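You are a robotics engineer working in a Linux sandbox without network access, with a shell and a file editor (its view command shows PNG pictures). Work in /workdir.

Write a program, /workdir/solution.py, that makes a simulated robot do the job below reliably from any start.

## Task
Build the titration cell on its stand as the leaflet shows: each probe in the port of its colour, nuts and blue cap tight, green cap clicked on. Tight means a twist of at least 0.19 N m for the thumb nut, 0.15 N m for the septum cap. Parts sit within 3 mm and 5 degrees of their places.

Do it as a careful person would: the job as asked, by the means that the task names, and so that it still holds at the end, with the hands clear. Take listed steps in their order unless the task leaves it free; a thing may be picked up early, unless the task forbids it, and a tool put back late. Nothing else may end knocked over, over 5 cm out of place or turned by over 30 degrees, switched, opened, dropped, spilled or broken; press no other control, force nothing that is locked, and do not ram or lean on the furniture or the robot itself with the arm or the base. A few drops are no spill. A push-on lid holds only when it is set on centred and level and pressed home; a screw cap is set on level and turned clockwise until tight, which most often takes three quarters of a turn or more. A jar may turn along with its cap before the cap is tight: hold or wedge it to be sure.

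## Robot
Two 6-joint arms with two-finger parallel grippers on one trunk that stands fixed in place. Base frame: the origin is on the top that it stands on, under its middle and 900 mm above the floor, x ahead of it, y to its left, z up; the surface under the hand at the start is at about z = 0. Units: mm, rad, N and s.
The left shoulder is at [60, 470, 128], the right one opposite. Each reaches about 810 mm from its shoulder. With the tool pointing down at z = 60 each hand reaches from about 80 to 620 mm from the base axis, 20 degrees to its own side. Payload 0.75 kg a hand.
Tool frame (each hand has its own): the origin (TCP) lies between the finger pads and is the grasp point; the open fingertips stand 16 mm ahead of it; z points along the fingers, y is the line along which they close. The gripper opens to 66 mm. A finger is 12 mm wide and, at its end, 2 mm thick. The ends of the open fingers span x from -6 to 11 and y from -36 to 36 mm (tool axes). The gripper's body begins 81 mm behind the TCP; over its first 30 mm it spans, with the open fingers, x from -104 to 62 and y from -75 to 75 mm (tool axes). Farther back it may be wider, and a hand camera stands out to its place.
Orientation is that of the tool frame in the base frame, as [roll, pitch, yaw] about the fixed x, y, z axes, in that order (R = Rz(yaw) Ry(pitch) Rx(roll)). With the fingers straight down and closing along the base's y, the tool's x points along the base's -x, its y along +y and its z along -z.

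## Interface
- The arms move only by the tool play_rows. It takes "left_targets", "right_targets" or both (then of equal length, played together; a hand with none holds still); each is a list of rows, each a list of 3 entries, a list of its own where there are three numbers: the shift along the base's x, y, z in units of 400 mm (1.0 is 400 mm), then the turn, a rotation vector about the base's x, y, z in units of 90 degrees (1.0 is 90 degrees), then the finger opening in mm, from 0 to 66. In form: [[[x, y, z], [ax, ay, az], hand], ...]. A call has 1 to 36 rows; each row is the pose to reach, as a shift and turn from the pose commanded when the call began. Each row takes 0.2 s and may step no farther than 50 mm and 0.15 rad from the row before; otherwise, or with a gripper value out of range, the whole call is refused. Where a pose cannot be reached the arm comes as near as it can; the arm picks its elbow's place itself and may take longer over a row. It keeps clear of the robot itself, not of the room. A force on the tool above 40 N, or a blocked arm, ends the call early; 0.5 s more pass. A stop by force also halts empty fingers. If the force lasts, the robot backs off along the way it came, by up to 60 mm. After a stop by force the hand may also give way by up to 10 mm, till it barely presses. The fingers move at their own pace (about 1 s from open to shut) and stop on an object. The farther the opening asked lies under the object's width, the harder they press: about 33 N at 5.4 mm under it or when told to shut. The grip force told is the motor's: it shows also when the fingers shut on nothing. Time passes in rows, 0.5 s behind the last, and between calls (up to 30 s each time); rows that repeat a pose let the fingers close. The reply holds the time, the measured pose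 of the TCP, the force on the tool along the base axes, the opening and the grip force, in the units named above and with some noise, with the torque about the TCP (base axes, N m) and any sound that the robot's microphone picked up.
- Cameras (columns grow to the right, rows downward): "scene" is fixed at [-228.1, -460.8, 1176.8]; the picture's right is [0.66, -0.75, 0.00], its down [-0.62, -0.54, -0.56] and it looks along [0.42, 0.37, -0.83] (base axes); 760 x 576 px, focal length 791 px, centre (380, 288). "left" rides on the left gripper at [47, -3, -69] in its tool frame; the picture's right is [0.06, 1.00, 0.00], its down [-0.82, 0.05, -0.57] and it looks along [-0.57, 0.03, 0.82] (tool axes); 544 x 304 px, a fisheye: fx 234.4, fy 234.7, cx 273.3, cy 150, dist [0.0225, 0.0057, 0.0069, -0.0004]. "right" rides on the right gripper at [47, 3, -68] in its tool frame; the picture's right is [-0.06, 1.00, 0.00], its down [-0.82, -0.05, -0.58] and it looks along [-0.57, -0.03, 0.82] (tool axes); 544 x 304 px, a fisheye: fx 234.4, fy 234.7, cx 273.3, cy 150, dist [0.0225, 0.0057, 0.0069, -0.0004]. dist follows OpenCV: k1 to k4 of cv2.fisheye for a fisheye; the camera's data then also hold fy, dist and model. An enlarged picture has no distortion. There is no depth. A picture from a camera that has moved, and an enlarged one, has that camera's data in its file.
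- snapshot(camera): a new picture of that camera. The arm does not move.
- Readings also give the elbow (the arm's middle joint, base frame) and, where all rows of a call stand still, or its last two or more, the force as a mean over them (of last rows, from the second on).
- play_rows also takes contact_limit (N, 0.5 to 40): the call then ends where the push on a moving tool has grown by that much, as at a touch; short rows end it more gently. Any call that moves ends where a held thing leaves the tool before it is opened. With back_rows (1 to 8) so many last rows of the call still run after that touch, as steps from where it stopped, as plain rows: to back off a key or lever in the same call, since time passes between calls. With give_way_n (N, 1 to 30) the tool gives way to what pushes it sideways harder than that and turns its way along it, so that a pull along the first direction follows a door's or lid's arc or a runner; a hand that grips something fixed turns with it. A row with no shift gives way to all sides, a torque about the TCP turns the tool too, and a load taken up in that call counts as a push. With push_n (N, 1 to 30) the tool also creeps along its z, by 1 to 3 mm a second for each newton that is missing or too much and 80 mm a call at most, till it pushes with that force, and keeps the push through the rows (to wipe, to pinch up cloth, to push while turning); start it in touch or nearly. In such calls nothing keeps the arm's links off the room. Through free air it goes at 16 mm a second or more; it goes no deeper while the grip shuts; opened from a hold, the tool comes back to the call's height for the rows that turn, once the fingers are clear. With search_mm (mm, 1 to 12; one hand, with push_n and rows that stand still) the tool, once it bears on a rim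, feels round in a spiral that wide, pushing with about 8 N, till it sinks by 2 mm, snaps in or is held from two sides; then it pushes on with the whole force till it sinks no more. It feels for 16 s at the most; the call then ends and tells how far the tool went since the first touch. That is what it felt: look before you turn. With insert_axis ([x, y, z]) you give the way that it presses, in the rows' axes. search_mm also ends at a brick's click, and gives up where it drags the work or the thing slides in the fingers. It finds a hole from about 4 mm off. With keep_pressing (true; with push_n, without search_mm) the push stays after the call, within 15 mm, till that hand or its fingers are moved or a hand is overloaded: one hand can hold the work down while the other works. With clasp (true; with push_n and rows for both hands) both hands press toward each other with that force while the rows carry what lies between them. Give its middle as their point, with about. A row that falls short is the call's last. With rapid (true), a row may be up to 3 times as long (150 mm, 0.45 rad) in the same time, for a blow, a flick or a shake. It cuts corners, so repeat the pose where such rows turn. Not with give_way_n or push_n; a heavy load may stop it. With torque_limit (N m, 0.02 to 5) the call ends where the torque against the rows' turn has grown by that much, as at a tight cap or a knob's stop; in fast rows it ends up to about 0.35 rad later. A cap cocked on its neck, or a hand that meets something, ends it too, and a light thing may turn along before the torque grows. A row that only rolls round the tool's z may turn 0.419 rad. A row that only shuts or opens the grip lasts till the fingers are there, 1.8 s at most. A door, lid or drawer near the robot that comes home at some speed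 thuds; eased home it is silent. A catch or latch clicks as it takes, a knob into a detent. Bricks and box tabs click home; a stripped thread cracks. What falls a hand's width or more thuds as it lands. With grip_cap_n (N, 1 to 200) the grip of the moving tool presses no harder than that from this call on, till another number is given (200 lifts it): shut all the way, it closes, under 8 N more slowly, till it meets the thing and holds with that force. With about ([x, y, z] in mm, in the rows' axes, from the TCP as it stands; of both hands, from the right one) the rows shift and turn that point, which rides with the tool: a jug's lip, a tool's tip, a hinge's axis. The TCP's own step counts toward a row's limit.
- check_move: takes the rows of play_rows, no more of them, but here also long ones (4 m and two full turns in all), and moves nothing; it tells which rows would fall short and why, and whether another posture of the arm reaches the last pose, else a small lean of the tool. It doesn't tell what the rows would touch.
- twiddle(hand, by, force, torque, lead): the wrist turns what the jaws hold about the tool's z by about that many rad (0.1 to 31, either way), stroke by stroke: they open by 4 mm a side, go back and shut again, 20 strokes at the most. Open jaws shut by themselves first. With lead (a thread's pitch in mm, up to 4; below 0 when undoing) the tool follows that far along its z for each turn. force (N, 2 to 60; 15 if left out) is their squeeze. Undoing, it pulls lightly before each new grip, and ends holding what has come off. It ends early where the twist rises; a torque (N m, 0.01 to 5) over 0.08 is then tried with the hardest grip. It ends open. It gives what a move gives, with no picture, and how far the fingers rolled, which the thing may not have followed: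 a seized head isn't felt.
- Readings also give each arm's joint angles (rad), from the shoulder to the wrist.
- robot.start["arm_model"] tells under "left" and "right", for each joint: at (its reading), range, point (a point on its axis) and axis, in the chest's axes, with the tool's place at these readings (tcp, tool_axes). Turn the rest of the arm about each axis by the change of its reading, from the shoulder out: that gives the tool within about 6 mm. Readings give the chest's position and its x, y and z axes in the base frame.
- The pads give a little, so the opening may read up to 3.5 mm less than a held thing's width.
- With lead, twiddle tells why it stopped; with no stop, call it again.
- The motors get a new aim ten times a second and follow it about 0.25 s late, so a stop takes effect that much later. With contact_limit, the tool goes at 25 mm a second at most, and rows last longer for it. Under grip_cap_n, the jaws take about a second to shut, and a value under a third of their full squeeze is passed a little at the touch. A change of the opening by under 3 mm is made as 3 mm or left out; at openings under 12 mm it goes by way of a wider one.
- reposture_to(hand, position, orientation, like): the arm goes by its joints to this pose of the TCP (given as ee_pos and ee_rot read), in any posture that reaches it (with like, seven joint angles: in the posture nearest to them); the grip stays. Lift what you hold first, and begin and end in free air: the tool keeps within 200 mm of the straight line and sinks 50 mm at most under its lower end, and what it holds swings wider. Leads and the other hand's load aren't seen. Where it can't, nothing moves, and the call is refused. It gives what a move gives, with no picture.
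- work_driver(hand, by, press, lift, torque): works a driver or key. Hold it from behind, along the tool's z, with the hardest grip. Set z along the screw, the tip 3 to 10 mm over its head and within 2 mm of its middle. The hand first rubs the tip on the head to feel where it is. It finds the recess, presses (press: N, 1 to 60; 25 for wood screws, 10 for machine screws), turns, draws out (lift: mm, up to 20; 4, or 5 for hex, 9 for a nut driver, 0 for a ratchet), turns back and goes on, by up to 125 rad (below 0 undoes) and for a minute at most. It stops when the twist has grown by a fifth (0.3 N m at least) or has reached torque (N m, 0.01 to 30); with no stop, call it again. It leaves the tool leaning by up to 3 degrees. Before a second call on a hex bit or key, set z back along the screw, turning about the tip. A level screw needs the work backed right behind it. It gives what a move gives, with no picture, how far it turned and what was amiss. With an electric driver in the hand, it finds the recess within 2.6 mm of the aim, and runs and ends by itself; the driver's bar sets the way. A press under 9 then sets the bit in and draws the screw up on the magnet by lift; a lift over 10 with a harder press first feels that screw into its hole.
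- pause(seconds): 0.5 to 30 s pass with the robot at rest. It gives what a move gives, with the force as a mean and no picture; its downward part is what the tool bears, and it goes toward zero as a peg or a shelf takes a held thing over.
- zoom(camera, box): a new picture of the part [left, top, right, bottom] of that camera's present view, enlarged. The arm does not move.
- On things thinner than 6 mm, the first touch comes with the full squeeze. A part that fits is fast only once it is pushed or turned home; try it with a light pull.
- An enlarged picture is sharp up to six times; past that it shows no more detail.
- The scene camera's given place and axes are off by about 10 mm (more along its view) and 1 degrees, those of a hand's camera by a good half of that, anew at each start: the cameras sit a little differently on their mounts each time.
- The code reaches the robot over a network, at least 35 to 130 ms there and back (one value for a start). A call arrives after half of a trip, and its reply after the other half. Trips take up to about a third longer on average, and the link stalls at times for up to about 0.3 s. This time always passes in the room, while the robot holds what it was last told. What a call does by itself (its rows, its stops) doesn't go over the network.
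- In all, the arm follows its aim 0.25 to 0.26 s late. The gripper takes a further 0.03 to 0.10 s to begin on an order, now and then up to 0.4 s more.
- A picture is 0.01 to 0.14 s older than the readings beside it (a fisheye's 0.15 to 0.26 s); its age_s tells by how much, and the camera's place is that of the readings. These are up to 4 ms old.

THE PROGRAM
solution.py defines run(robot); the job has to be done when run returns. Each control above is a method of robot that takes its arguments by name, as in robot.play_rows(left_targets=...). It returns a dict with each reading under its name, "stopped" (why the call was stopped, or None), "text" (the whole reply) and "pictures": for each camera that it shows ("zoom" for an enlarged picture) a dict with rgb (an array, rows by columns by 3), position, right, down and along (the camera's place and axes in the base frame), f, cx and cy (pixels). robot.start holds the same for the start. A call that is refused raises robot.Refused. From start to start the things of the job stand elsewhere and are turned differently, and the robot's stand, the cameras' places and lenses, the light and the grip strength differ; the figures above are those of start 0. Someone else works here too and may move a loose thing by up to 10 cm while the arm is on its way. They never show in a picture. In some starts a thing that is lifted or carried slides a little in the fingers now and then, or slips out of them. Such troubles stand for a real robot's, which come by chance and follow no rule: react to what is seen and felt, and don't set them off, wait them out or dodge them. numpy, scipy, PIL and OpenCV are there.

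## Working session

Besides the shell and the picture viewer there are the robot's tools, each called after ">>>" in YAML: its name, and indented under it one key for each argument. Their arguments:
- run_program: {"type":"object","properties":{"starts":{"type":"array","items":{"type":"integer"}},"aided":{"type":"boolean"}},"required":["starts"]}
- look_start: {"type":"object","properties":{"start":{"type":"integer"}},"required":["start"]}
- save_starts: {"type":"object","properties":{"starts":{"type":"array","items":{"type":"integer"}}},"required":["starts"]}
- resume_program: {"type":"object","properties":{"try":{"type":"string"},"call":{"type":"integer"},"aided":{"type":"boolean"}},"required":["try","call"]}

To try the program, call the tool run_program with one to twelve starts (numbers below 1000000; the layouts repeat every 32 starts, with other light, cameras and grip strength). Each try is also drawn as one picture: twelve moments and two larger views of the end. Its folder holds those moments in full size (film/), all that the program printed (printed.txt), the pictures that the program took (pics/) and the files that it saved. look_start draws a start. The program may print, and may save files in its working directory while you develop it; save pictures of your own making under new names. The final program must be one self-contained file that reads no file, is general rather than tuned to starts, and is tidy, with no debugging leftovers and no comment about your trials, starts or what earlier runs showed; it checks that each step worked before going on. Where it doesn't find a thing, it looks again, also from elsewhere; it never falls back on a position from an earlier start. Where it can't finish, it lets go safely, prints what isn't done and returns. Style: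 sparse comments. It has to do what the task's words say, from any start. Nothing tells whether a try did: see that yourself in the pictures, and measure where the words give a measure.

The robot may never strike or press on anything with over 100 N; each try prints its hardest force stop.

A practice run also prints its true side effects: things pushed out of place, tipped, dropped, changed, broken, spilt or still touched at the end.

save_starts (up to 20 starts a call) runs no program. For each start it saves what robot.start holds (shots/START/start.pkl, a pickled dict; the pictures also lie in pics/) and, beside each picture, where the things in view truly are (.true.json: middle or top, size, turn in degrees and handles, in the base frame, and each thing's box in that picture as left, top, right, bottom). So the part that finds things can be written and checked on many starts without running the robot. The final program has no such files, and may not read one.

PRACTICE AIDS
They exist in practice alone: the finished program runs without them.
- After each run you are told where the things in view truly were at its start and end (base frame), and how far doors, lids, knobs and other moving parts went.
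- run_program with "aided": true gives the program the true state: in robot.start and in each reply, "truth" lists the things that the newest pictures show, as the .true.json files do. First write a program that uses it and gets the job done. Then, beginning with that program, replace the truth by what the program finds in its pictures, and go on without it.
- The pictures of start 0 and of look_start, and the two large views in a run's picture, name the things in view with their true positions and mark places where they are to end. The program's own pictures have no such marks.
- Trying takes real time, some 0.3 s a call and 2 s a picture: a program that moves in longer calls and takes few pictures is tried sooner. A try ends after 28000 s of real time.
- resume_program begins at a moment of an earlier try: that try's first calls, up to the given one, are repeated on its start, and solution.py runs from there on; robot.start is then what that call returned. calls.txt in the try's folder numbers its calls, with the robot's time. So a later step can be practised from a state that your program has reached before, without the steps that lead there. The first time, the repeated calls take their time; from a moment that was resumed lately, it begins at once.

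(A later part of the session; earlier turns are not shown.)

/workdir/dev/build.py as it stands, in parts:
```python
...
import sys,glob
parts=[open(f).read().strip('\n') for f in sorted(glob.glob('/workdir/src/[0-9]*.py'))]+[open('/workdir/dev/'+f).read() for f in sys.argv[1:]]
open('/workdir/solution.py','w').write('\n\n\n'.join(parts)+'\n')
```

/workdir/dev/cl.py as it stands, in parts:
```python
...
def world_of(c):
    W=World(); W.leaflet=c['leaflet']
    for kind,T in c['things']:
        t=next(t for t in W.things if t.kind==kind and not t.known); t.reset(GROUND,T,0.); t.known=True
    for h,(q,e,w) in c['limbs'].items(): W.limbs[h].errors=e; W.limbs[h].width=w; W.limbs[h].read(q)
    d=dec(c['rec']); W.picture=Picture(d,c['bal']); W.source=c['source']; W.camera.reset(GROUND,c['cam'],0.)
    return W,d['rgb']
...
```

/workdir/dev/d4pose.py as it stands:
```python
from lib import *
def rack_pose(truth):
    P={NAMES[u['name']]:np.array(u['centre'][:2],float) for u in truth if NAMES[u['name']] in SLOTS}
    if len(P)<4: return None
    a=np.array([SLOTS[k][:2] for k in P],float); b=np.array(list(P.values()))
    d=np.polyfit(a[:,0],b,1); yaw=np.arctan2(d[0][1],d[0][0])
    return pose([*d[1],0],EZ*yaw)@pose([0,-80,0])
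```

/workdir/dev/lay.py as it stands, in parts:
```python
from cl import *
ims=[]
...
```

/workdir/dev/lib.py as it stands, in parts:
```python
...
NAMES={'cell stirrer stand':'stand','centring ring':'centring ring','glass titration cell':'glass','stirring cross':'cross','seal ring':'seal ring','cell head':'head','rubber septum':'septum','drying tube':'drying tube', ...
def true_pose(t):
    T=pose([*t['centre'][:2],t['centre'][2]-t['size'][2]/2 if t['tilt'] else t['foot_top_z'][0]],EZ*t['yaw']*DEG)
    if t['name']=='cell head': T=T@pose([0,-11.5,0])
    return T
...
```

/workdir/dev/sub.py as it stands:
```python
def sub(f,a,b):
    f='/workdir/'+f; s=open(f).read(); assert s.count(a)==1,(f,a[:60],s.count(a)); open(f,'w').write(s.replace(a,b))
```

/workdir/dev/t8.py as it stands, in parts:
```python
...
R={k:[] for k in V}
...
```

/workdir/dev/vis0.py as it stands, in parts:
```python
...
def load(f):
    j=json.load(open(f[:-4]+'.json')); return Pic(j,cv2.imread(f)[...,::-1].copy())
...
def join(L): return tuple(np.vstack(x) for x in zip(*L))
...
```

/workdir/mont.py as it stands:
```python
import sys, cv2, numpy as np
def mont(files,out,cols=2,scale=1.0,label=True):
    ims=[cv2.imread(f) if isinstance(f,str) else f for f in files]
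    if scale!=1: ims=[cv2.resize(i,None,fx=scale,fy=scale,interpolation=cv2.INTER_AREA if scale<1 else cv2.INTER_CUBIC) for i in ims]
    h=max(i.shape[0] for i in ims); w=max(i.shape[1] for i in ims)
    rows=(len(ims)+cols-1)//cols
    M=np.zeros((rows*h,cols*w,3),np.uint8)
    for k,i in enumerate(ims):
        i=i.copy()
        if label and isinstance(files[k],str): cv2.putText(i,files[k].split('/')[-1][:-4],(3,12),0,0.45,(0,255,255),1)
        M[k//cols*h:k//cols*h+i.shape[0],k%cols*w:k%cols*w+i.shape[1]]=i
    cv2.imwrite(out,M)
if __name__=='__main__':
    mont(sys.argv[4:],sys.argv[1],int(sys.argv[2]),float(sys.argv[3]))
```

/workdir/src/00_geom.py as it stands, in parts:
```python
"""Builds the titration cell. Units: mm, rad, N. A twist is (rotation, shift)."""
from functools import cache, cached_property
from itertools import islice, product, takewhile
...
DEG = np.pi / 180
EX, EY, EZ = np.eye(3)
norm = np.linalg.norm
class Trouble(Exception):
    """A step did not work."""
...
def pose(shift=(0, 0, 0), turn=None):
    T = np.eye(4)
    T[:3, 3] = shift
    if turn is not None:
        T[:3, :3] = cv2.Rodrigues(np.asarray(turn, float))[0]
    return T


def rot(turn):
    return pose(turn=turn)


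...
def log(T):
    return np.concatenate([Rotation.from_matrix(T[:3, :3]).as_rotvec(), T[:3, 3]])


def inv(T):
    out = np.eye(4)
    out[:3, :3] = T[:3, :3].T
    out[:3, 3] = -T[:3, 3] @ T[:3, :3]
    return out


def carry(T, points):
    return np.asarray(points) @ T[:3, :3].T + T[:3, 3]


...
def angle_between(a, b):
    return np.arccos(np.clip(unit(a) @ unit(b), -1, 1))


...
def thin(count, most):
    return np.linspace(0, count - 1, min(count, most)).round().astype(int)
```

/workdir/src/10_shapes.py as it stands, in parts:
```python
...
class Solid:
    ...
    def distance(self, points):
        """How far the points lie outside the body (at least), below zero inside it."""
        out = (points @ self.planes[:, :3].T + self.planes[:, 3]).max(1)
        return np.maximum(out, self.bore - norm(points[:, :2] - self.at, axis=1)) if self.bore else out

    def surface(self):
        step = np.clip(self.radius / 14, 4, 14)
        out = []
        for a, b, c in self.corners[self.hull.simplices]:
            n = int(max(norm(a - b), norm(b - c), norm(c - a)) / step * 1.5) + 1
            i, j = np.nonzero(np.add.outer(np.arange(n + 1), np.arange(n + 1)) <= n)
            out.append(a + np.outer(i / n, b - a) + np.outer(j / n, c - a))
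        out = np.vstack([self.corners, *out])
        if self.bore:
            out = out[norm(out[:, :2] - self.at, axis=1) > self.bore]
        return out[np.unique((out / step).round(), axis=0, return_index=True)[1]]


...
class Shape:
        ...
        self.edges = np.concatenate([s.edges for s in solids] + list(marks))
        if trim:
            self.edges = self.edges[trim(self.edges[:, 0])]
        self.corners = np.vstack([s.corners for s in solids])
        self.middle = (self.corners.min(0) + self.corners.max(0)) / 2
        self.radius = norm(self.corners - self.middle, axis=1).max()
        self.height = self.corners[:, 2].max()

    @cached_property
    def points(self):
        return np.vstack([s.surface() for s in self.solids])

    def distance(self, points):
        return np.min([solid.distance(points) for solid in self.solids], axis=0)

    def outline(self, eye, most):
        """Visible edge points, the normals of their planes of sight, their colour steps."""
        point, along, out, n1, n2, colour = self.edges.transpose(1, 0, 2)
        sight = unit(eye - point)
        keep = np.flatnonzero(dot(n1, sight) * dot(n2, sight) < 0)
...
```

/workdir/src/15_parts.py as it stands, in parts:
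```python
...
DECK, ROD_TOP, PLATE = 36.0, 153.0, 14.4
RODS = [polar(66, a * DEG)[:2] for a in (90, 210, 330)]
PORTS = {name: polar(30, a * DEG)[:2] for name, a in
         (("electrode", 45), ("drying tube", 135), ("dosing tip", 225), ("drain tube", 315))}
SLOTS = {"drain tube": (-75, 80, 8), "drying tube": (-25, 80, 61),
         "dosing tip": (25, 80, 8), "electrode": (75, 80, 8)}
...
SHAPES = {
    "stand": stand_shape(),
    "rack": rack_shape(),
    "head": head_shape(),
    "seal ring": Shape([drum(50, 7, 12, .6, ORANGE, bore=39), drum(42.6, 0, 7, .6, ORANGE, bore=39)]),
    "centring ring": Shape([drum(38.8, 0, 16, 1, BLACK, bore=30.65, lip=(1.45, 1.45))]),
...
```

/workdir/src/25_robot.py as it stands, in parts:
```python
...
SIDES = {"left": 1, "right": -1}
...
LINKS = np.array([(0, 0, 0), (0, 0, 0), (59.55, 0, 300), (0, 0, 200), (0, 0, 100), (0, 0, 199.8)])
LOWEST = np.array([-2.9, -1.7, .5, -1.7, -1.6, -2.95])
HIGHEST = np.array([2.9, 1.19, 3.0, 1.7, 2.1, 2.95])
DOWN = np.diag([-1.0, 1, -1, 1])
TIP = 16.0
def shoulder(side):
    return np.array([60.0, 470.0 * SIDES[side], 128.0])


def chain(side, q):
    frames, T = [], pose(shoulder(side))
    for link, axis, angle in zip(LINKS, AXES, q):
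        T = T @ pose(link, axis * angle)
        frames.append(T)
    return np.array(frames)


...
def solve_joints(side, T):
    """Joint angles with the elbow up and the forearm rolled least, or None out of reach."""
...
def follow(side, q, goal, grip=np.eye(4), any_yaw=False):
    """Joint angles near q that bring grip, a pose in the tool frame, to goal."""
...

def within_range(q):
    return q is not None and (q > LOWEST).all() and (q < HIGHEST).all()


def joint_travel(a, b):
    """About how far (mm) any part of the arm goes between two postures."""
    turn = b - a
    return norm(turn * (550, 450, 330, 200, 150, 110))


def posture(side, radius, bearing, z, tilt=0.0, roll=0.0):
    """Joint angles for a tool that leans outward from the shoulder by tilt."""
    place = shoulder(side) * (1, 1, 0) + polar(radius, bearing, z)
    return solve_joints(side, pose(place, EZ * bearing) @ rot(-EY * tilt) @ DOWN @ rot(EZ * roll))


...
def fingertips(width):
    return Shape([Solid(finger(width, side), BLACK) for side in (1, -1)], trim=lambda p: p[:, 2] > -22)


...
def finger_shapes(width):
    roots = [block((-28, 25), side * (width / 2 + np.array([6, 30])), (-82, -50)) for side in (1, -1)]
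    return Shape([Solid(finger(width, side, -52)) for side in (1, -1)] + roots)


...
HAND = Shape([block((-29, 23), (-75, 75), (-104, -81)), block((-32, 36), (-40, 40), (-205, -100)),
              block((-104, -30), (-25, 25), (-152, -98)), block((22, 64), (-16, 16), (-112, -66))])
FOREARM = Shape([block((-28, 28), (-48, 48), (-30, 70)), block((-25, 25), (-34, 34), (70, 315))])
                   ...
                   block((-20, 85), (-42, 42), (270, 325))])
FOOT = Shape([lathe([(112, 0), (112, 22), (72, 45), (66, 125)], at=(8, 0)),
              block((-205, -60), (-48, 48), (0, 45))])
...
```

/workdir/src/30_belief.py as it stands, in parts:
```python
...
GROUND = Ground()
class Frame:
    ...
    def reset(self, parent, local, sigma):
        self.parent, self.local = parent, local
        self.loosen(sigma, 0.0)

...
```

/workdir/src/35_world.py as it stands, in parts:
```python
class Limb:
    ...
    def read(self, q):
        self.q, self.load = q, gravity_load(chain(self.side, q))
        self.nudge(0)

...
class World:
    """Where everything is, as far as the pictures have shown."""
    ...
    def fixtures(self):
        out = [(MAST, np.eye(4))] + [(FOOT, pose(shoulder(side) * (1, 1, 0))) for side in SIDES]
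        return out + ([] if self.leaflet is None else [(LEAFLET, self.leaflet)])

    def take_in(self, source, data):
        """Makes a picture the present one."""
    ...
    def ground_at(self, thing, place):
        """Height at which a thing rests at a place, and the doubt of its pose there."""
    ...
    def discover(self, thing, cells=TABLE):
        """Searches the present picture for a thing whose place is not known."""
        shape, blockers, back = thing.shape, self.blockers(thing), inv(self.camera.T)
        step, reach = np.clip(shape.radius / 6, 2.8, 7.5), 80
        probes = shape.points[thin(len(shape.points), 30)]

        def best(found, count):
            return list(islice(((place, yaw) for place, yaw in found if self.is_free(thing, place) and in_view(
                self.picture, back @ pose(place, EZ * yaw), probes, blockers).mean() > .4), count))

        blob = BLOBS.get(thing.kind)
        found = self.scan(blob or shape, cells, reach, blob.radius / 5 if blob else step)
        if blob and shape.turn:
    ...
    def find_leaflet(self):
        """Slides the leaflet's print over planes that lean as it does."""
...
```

```bash
cd /workdir; df -h . | tail -1; du -sh runs; cat > src/45_plan.py <<'E'
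# ---------------------------------------------------------------- planning

class Hold:
    """Where a part is pinched: its width there, the height of the fingertips, and the point."""

    def __init__(self, width, tips, wall=0.0, back=0.0, pad=2.0, spare=22.0, steepest=45, lift=70.0):
        self.width, self.tips, self.wall, self.back, self.pad = width, tips, wall, back, pad
        self.opening, self.lift = min(width + spare, 66), lift
        self.tilts = [tilt for tilt in (0, 12, 24, 33, 40, 45, 52, 58, 64) if tilt <= steepest]

    def grips(self, tilt, step=15):
        """Poses of the tool in the part's frame."""
        tilt = tilt * DEG
        height = self.tips + 8 * np.cos(tilt) + (9.5 - self.pad) * np.sin(tilt)
        lean = rot(-EY * tilt) @ DOWN @ pose((-self.pad, 0, 8 - TIP))
        return [rot(EZ * yaw * DEG) @ pose((-self.back, wall, height)) @ lean
                for wall in {self.wall, -self.wall} for yaw in range(0, 360, step)]


HOLDS = {
    "centring ring": Hold(8.2, 7.5, wall=34.7, spare=16),
    "glass": Hold(3, 58, wall=45.7, spare=18, lift=60),
    "cross": Hold(38, 3, pad=3.5, spare=16),
    "seal ring": Hold(11, 3, wall=44.5, spare=16),
    "head": Hold(21, PLATE + 2.5),
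    "nut": Hold(26.4, 3.5, pad=0, spare=18),
    "septum": Hold(19.4, 7),
    "blue cap": Hold(31.3, 4, pad=0, spare=18),
    "drain tube": Hold(14, 88, spare=12, steepest=64, lift=82),
    "dosing tip": Hold(14, 88, spare=12, steepest=64, lift=82),
    "electrode": Hold(16, 88, spare=12, steepest=64, lift=82),
    "drying tube": Hold(24.2, 50, spare=12, steepest=64, lift=50),
    "green cap": Hold(24.8, 3, spare=18),
}


def turns(shape):
    """The turns after which a shape is the same."""
    return [rot(EZ * yaw) for yaw in np.arange(0, 6.28, shape.turn or 15 * DEG)]


def with_margin(points, reach=0.0):
    """Adds to each point the room it needs, which grows with its distance from the fingertips."""
    return np.c_[points, .05 * np.minimum(norm(points, axis=1) + reach, 300)]


@cache
def hand_points(opening):
    fingers = finger_shapes(opening).points
    return [with_margin(fingers[fingers[:, 2] < TIP - 5]), with_margin(HAND.points)]


class Room:
    """What an arm has to keep clear of."""
    FOREARM_POINTS = with_margin(FOREARM.points, 300)

    def __init__(self, world, side, without=()):
        other = next(limb for limb in world.limbs.values() if limb.side != side)
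        bodies = world.fixtures() + other.bodies() + [(finger_shapes(66), other.T)]
        bodies += [(t.shape, t.T) for t in world.things if t.known and t not in without]
        self.side, self.solids = side, [(solid, inv(T)) for shape, T in bodies for solid in shape.solids]
        corners = [carry(T, solid.corners) for shape, T in bodies for solid in shape.solids]
        self.low, self.high = np.array([c.min(0) for c in corners]), np.array([c.max(0) for c in corners])

    def gap(self, points, margins, most):
        least, reach = min((points[:, 2] - margins).min(), most), most + np.max(margins)
        close = (self.low - reach < points.max(0)) & (self.high + reach > points.min(0))
        for i in np.flatnonzero(close.all(1)):
            near = ((points > self.low[i] - reach) & (points < self.high[i] + reach)).all(1)
            if near.any():
                solid, back = self.solids[i]
                least = min(least, (solid.distance(carry(back, points[near])) - margins[near]).min())
        return least

    def arm_gap(self, q, opening, load=None, most=18.0):
        frames = chain(self.side, q)
        clouds = [(frames[-1], points) for points in hand_points(round(opening))]
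        clouds += [(frames[2], self.FOREARM_POINTS)] + ([] if load is None else [(frames[-1], load)])
        return min(self.gap(carry(T, points[:, :3]), points[:, 3], most) for T, points in clouds)

    def stance(self, tools, opening, column):
        """The cost, index and upper joint angles of the best tool pose to come down to, or None."""
        options, best = [], None
        for i, T in enumerate(tools):
            ends = [solve_joints(self.side, pose(EZ * height) @ T) for height in (0, column)]
            if all(within_range(q, .1) for q in ends):
                options.append((12 * abs(ends[0][3]) + ends[0][5] ** 2 / 2 + 2 / ends[1][2] ** 2, i, ends))
        for cost, i, (low, high) in sorted(options, key=lambda option: option[:2]):
            if best and cost >= best[0]:
                break
            gap = 7.0
            for share in np.linspace(0, 1, int(column / 30) + 2):
                if gap > 1:
                    gap = self.arm_gap(follow(self.side, low + (high - low) * share, pose(
                        EZ * column * share) @ tools[i]), opening, most=gap)
            cost += (7 - gap) ** 2 / 2
            if gap > 1 and not (best and cost >= best[0]):
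                best = cost, i, high
        return best

    def route(self, start, goal, opening, load=None):
        """Waypoints from start to goal, by way of raised postures where the straight way is not free."""
        nodes = [start, *raised(self.side, start), *raised(self.side, goal), goal]
        half, last = len(nodes) // 2, len(nodes) - 1
        ends = [self.arm_gap(q, opening, load) for q in (start, goal)]

        @cache
        def free(a, b):
            length = joint_travel(nodes[a], nodes[b])
            shares = np.linspace(0, 1, int(length / 22) + 2)[1:]
            for share in sorted(shares, key=lambda share: share * 7.3 % 1):
                q = nodes[a] + (nodes[b] - nodes[a]) * share
                needed = min(16, *(gap - 2 + joint_travel(q, end) / 10 for gap, end in zip(ends, (start, goal))))
                if not within_range(q) or self.arm_gap(q, opening, load, needed + 1) < needed:
                    return False
            return True

        ways = [list(dict.fromkeys((0, a, b, last))) for a in range(half) for b in range(half, last + 1)]
        ways.sort(key=lambda way: sum(joint_travel(nodes[a], nodes[b]) + 40 for a, b in zip(way, way[1:])))
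        for way in ways:
            if all(free(*leg) for leg in sorted(zip(way, way[1:]), key=lambda leg: leg[0] < half <= leg[1])):
                return [nodes[i] for i in way[1:]]
        raise Trouble("there is no free way for the arm")


def raised(side, q):
    """Postures with the wrist higher and, as needed or by choice, nearer."""
    x, y, z = chain(side, q)[4, :3, 3] - shoulder(side)
    for rise, share in ((50, 1), (110, 1), (180, 1), (270, 1), (60, .75), (180, .7), (300, .6)):
        height = min(z + rise, 500)
        radius = np.clip(np.hypot(x, y) * share, 220, np.sqrt(592 ** 2 - height ** 2))
        change = posture(side, radius, 0, height + 128 - LINKS[5, 2])[1:3] - q[1:3]
        yield q + np.r_[0, change, 0, -change.sum(), 0]


class Seat:
    """Where a part belongs. It may first touch at mouth above that, and comes down from column."""

    def __init__(self, parent, local, mouth=0.0, column=0.0, hold=None, push=3.0, thread=0.0, torque=0.0):
        self.parent, self.local, self.mouth, self.column = parent, local, mouth, max(column, mouth + 28)
        self.hold, self.push, self.thread, self.torque = hold, push, thread, torque

    @property
    def T(self):
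        return self.parent.T @ self.local


def plan_transfer(world, thing, start, seat, sides=SIDES):
    """The cost, arm, hold and grip by which the thing goes from start to its seat, or None."""
    hold = seat.hold or HOLDS[thing.kind]
    rooms = {side: Room(world, side, [thing]) for side in sides}
    for tilt in hold.tilts[:1 if seat.torque else None]:
        plans, grips = [], hold.grips(tilt, 90 if thing.kind == "cross" else 15)
        for side, room in rooms.items():
            places = {}
            for i, grip in enumerate(grips):
                alike = i * 15 // 360 if not thing.shape.turn else i
                if alike not in places:
                    places[alike] = room.stance([seat.T @ turn @ grip for turn in turns(thing.shape)],
                                                hold.width + 8, seat.column)
                    if places[alike]:
                        choice = [grip] if thing.shape.turn else grips[i:i + 24]
                        pick = room.stance([start @ grip for grip in choice], hold.opening, hold.lift)
                        if pick:
                            plans.append((tilt + places[alike][0] + pick[0], side, hold, choice[pick[1]]))
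        if plans:
            return min(plans, key=lambda plan: plan[0])
    return None
E
python - <<'E'
import sys; sys.path.insert(0,'/workdir/dev')
from sub import sub
sub('src/25_robot.py','''def within_range(q):
    return q is not None and (q > LOWEST).all() and (q < HIGHEST).all()''','''def within_range(q, spare=0.0):
    return q is not None and (q > LOWEST + spare).all() and (q < HIGHEST - spare).all()''')
sub('src/25_robot.py','(72, 45), (66, 125)]','(72, 45), (66, 180)]')
E
cd dev; cat > worlds.py <<'E'
"""True worlds of starts 0..19 -> worlds.pkl"""
from lib import *
from d4pose import rack_pose
out={}
for s in range(20):
    D=pickle.load(open(f'../shots/{s}/start.pkl','rb')); T={}
    for f in glob.glob(f'../shots/{s}/pics/*.true.json'):
        for u in json.load(open(f))['things']: T[(u['name'],tuple(u['centre']))]=u
    truth=list(T.values())
    try: truth=pickle.load(open(f'../runs/008_start{s}/log.pkl','rb'))['start']['truth']
    except Exception: pass
    W=World(); W.take_in('scene',D['pictures']['scene']); W.find_leaflet()
    things=[(NAMES[u['name']],true_pose(u)) for u in truth]; R=rack_pose(truth)
    if R is not None and 'rack' not in dict(things): things.append(('rack',R))
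    out[s]=dict(things=things,leaflet=W.leaflet); print(s,len(things),set(SHAPES)-set(dict(things)),round(W.leaflet_score,2),W.leaflet[:2,3])
pickle.dump(out,open('worlds.pkl','wb'))
E
python worlds.py; python - <<'E'
from lib import *
for k,s in dict(hand=HAND,fore=FOREARM,fing=finger_shapes(30),**SHAPES).items(): print(k,len(s.points),end='; ')
E
```

```text
/dev/vda        252G  2.4G   79G   3% /
778M	runs
0 17 set() 0.56 [619.21 121.55]
1 17 set() 0.49 [577.06  58.37]
2 17 set() 0.83 [559.   128.62]
3 17 set() 0.61 [252.39 -67.09]
4 17 set() 0.69 [ 332.   -153.79]
5 17 set() 0.56 [764.56 619.15]
hand 4212; fore 2252; fing 1846; stand 1978; rack 1607; head 910; seal ring 778; centring ring 556; glass 2635; blue cap 218; green cap 172; septum 100; nut 172; cross 300; drain tube 227; dosing tip 227; electrode 374; drying tube 635; Traceback (most recent call last):
  File "/workdir/dev/worlds.py", line 15, in <module>
    out[s]=dict(things=things,leaflet=W.leaflet); print(s,len(things),set(SHAPES)-set(dict(things)),round(W.leaflet_score,2),W.leaflet[:2,3])
                                                                                                                             ~~~~~~~~~^^^^^^
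TypeError: 'NoneType' object is not subscriptable
```

```bash
cd /workdir/dev; python - <<'E'
from sub import sub
sub('src/10_shapes.py','''    def surface(self):
        step = np.clip(self.radius / 14, 4, 14)
        out = []''','''    def surface(self, step):
        out = []''')
sub('src/10_shapes.py','''    @cached_property
    def points(self):
        return np.vstack([s.surface() for s in self.solids])
''','''    @cache
    def surface(self, step):
        return np.vstack([solid.surface(step) for solid in self.solids])
''')
sub('src/00_geom.py','from functools import cache, cached_property','from functools import cache')
sub('src/35_world.py','probes = shape.points[thin(len(shape.points), 30)]','probes = shape.surface(8)[thin(len(shape.surface(8)), 30)]')
sub('src/45_plan.py','''    fingers = finger_shapes(opening).points
    return [with_margin(fingers[fingers[:, 2] < TIP - 5]), with_margin(HAND.points)]''','''    fingers = finger_shapes(0).surface(6)
    fingers = fingers[fingers[:, 2] < TIP - 5]
    return [with_margin(fingers + np.sign(fingers[:, 1:2]) * EY * opening / 2), with_margin(HAND.surface(11))]''')
sub('src/45_plan.py','with_margin(FOREARM.points, 300)','with_margin(FOREARM.surface(22), 300)')
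sub('dev/worlds.py',"    things=[","""    c=[c for c in C if c['s']==s and c['tag']=='full']
    if c: W=world_of(c[0])[0]; W.leaflet=None; W.find_leaflet()
    if W.leaflet_score<.54 or abs(W.leaflet[1,3])>400: W.leaflet=pose([580,80,0],-EZ*np.pi/2)
    things=[""")
sub('dev/worlds.py',"from lib import *","from cl import *")
E
python worlds.py; python - <<'E'
from lib import *
print([len(p) for p in hand_points(30)],len(Room.FOREARM_POINTS)); print(hand_points(30)[0][:,2].max(), sorted(set(hand_points(30)[0][:,2].round()))[-5:])
E
```

```text
0 17 set() 0.84 [571.73 132.72]
1 17 set() 0.89 [570.01  48.91]
2 17 set() 0.87 [578.87 151.8 ]
3 17 set() 0.81 [283.31 -55.12]
4 17 set() 0.85 [ 308.   -136.45]
5 17 set() 0.56 [580.  80.]
6 17 set() 0.45 [580.  80.]
7 17 set() 0.78 [574.1  -31.78]
8 17 set() 0.85 [587.01 203.18]
9 17 set() 0.45 [580.  80.]
10 17 set() 0.84 [588.2  -54.57]
11 17 set() 0.81 [492.   257.83]
12 17 set() 0.85 [569.97  53.64]
13 16 {'cross'} 0.8 [532.   214.48]
14 17 set() 0.55 [539.04 273.34]
15 17 set() 0.77 [ 276.   -119.11]
16 17 set() 0.55 [556.62  99.81]
17 17 set() 0.8 [308.   -84.43]
18 16 {'septum'} 0.45 [580.  80.]
19 17 set() 0.82 [ 533.38 -165.32]
[912, 812] 216
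9.523809523809524 [np.float64(3.0), np.float64(5.0), np.float64(6.0), np.float64(9.0), np.float64(10.0)]
```

```bash
cd /workdir; cat >> src/45_plan.py <<'E'


def steps(world):
    """The leaflet's steps: which kind of part goes to which seat."""
    stand, glass, head = world["stand"], world["glass"], world["head"]

    def on(parent, z, at=(0, 0), **more):
        return Seat(parent, pose((*at, z)), **more)

    return [("centring ring", on(stand, DECK, mouth=6, column=130)),
            ("glass", on(stand, DECK, mouth=16, column=130)),
            ("cross", on(glass, 24, column=75, push=0, hold=Hold(10, 3, back=12.5, pad=3.5, spare=14, steepest=0))),
            ("seal ring", on(glass, 75, mouth=7, column=55)),
            ("head", on(stand, 123, mouth=30)),
            *[("nut", on(stand, 123 + PLATE, rod, mouth=15.6, thread=1, torque=.19)) for rod in RODS],
            ("septum", on(head, 26, mouth=6, push=22)),
            ("blue cap", on(head, 21, mouth=19, thread=3, torque=.15)),
            *[(kind, on(head, PLATE - depth, PORTS[kind], mouth=depth, push=12)) for kind, depth in
              (("drain tube", 66), ("dosing tip", 66), ("electrode", 66), ("drying tube", 13))],
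            ("green cap", on(world["drying tube"], 71, mouth=9, push=22))]


def free_spots(world, thing, avoid=()):
    """Places on the table or the mat where the thing has room, with how much."""
    size = thing.shape.corners[:, 0].max()
    spots = np.array([(x, y, 9.0) for x in range(20, 680, 22) for y in range(-640, 641, 22)])
    spots = spots[np.min([norm((spots - shoulder(side))[:, :2], axis=1) for side in SIDES], axis=0) < 570]
    bodies = world.fixtures() + [(t.shape, t.T) for t in world.things if t.known and t is not thing] + list(avoid)
    room = np.min([solid.distance(carry(inv(T), spots + EZ * z)) for shape, T in bodies for solid in shape.solids
                   for z in (0, 55) if solid.high[2] > 5], axis=0) - size
    for spot, gap in zip(spots[room > 22], room[room > 22]):
        height = world.ground_at(thing, spot)[0]
        if height != 2:
            yield np.array([*spot[:2], height]), gap


def plan_relay(world, thing, seat, avoid=(), tries=25):
    """A spot on the table to which one arm can take the thing, and from which the job can go on."""
    def reach(side, place):
        return norm((place - shoulder(side))[:2])

    def strain(place, gap):
        ways = [max(reach(side, place), reach(side, thing.middle), 570) for side in SIDES]
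        onward = [max(reach(side, place), 520) + max(reach(side, seat.T[:3, 3]), 480) for side in SIDES]
        return min(ways) + .25 * ways[np.argmin(ways)] + 2 * min(onward) - 2 * min(gap, 70) + .05 * norm(place - thing.middle)

    tried = []
    for place, _ in sorted(free_spots(world, thing, avoid), key=lambda spot: strain(*spot)):
        if len(tried) < tries and all(norm(place - other) > 40 for other in tried):
            tried.append(place)
            stop = Seat(GROUND, pose(place), column=HOLDS[thing.kind].lift, push=0)
            if plan_transfer(world, thing, stop.T, seat):
                plan = plan_transfer(world, thing, thing.T, stop)
                if plan:
                    return stop, plan
    return None
E
cd dev; cat > p1.py <<'E'
from lib import *
WS=pickle.load(open('worlds.pkl','rb'))
def make(s):
    W=World(); W.leaflet=WS[s]['leaflet']
    for kind,T in WS[s]['things']:
        t=next(t for t in W.things if t.kind==kind and not t.known); t.reset(GROUND,T,0.); t.known=True
    for h,l in W.limbs.items(): l.read(posture(h,260,60*DEG*SIDES[h],315))
    return W
def tilt(g): return round(angle_between(g[:3,2],-EZ)/DEG)
def dry(W,routes=False):
    txt=[]; done=set()
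    def do(th,seat,plan):
        if routes:
            _,side,hold,grip=plan; R=Room(W,side); R2=Room(W,side,[th])
            hi=R2.stance([th.T@grip],hold.opening,hold.lift)[2]
            to=R2.stance([seat.T@t@grip for t in turns(th.shape)],hold.width+8,seat.column)[2]
            try:
                a=R.route(posture(side,260,60*DEG*SIDES[side],315),hi,hold.opening)
                b=R2.route(hi,to,hold.width,with_margin(carry(inv(grip),th.shape.surface(8))))
                txt[-1]+='/%d%d'%(len(a),len(b))
            except Trouble: txt[-1]+='/NOWAY'
        th.reset(seat.parent,seat.local,0.)
    for kind,seat in steps(W):
        c=[t for t in W.things if t.kind==kind and t.known and t not in done]
        if not c: continue
        th=c[0]; done.add(th)
        plan=plan_transfer(W,th,th.T,seat)
        if not plan and kind not in SLOTS:
            r=plan_relay(W,th,seat)
            if r:
                txt.append('(%s%d'%(r[1][1][0],tilt(r[1][3]))); do(th,*r); plan=plan_transfer(W,th,th.T,seat)
        if plan: txt.append('%s:%s%d'%(kind[:4],plan[1][0],tilt(plan[3]))); do(th,seat,plan)
        else: txt.append(kind[:4].upper()+'!!!'); th.reset(seat.parent,seat.local,0.)
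    return ' '.join(txt)
if __name__=='__main__':
    for s in (list(map(int,sys.argv[1:])) or [s for s in range(20) if s not in(3,4,15,17)]):
        t0=time.time(); W=make(s); print(s,[round(norm((W['stand'].T[:3,3]-shoulder(h))[:2])) for h in SIDES],dry(W,True),'%.1fs'%(time.time()-t0),flush=True)
E
timeout 550 python p1.py
```

```text
0 [477, 729] cent:l12/12 glas:l0/12 CROS!!! seal:l0/12 head:l0/12 (r0/11 nut:l0/21 (r12/12 nut:l0/22 (r12/21 nut:l0/21 (r0/11 sept:l0/22 blue:l0/22 drai:l24/12 dosi:l52/13 elec:r58/12 dryi:l33/11 gree:l12/21 2.6s
1 [361, 681] cent:l12/13 glas:l0/12 CROS!!! seal:l0/12 head:l0/12 nut:l0/12 (r24/11 nut:l0/22 (r0/12 nut:l0/11 sept:l12/11 (r0/11 blue:l0/12 drai:l24/12 dosi:l52/13 elec:r52/12 dryi:l33/12 gree:l24/11 2.4s
2 [448, 578] cent:l12/12 glas:l0/12 CROS!!! seal:l0/12 head:l0/12 (l24/12 nut:l0/22 (r12/12 nut:l0/22 nut:l0/22 sept:r24/11 (l12/11 blue:l0/12 drai:r24/12 dosi:r33/13 elec:r24/12 dryi:r33/12 gree:l12/12 2.7s
5 [399, 659] cent:l12/12 glas:l0/12 CROS!!! seal:l0/12 head:l0/12 NUT!!! NUT!!! (r12/11 nut:l0/21 sept:l0/22 (r0/11 blue:l0/23 drai:l24/12 dosi:l52/13 elec:r45/12 dryi:l33/12 gree:l0/12 10.7s
6 [403, 667] cent:l12/12 glas:l0/12 CROS!!! seal:l0/12 head:l0/12 nut:l0/12 (r0/11 nut:l0/22 (l12/11 nut:l0/21 sept:l24/21 (r24/12 blue:l0/23 drai:l24/12 dosi:l52/13 elec:r45/12 dryi:l33/12 (r0/11 gree:l0/22 3.0s
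7 [560, 484] cent:r12/12 glas:l12/11 CROS!!! seal:l0/12 head:l12/12 nut:r0/11 NUT!!! nut:r0/11 sept:l12/12 blue:r0/22 drai:r12/12 dosi:r12/12 elec:r0/12 dryi:r0/11 gree:r0/22 2.1s
8 [359, 614] cent:l12/12 glas:l0/12 CROS!!! seal:l0/12 head:l0/12 nut:l0/12 nut:l0/11 (r0/11 nut:l0/12 sept:l0/12 (l12/11 blue:l0/11 drai:l24/11 dosi:r33/12 elec:r40/13 dryi:r24/12 gree:r33/11 2.3s
9 [428, 669] cent:l12/13 glas:l0/12 CROS!!! seal:l0/12 head:l0/12 nut:l0/21 (r0/11 nut:l0/22 (r24/21 nut:l0/22 sept:l0/12 (l12/11 blue:l0/12 drai:l24/12 dosi:l52/13 elec:r45/12 dryi:l33/12 (r12/12 gree:l0/22 2.9s
10 [575, 486] cent:r12/13 glas:r12/12 CROS!!! seal:l0/12 head:l24/12 nut:r0/11 nut:r0/12 nut:r0/11 sept:l24/12 blue:r0/12 drai:r0/12 dosi:r12/13 elec:r0/12 dryi:r12/12 gree:r12/12 1.9s
11 [291, 687] cent:l12/12 glas:l0/12 CROS!!! seal:l0/12 head:l0/12 nut:l0/12 (r0/11 nut:l0/11 nut:l0/11 sept:r45/13 (r0/11 blue:l0/11 drai:l12/11 dosi:l33/12 elec:l40/11 dryi:l12/12 (r0/12 gree:l0/11 2.5s
12 [479, 559] cent:l12/12 glas:l0/12 CROS!!! seal:l0/12 head:l0/12 (r0/12 nut:l0/22 (r24/22 nut:l0/22 nut:r0/11 sept:r12/12 (r0/11 blue:l0/22 drai:r24/12 dosi:r24/13 elec:r24/12 dryi:r24/12 gree:l24/12 2.7s
13 [331, 701] cent:l12/13 glas:l0/12 seal:l0/12 head:l0/12 nut:l0/12 (r0/11 nut:l0/11 nut:l0/22 sept:l0/11 blue:l0/11 drai:l12/12 dosi:l33/12 elec:l40/12 dryi:l12/11 gree:l0/11 1.5s
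14 [393, 697] cent:l12/13 glas:l0/12 CROS!!! seal:l0/12 head:l0/12 nut:l0/11 (l12/12 nut:l0/22 (r0/11 nut:l0/21 (r0/12 sept:l0/22 blue:l0/22 drai:l24/12 dosi:l52/13 elec:r64/11 dryi:l33/12 (r0/12 gree:l0/22 3.0s
16 [365, 660] cent:l12/13 glas:l0/12 CROS!!! seal:l0/12 head:l0/12 (l12/11 nut:l0/12 (r12/12 nut:l0/22 nut:l0/12 sept:l0/12 (r12/11 blue:l0/22 drai:l24/12 dosi:r40/12 elec:l58/13 dryi:l24/12 gree:l0/11 2.7s
18 [357, 641] cent:l12/13 glas:l0/11 CROS!!! seal:l0/12 head:l0/12 nut:l0/12 nut:l0/12 (r0/11 nut:l0/11 (r12/21 blue:l0/12 drai:l24/12 dosi:l45/12 elec:r40/12 dryi:l24/12 gree:l33/11 2.3s
19 [513, 469] cent:l12/12 glas:l0/12 CROS!!! seal:l0/12 head:l0/11 nut:r0/12 nut:r0/12 (r12/21 nut:r0/23 sept:r12/22 blue:r0/11 drai:r0/12 dosi:r12/13 elec:r0/12 dryi:r0/12 gree:r0/11 2.8s
```

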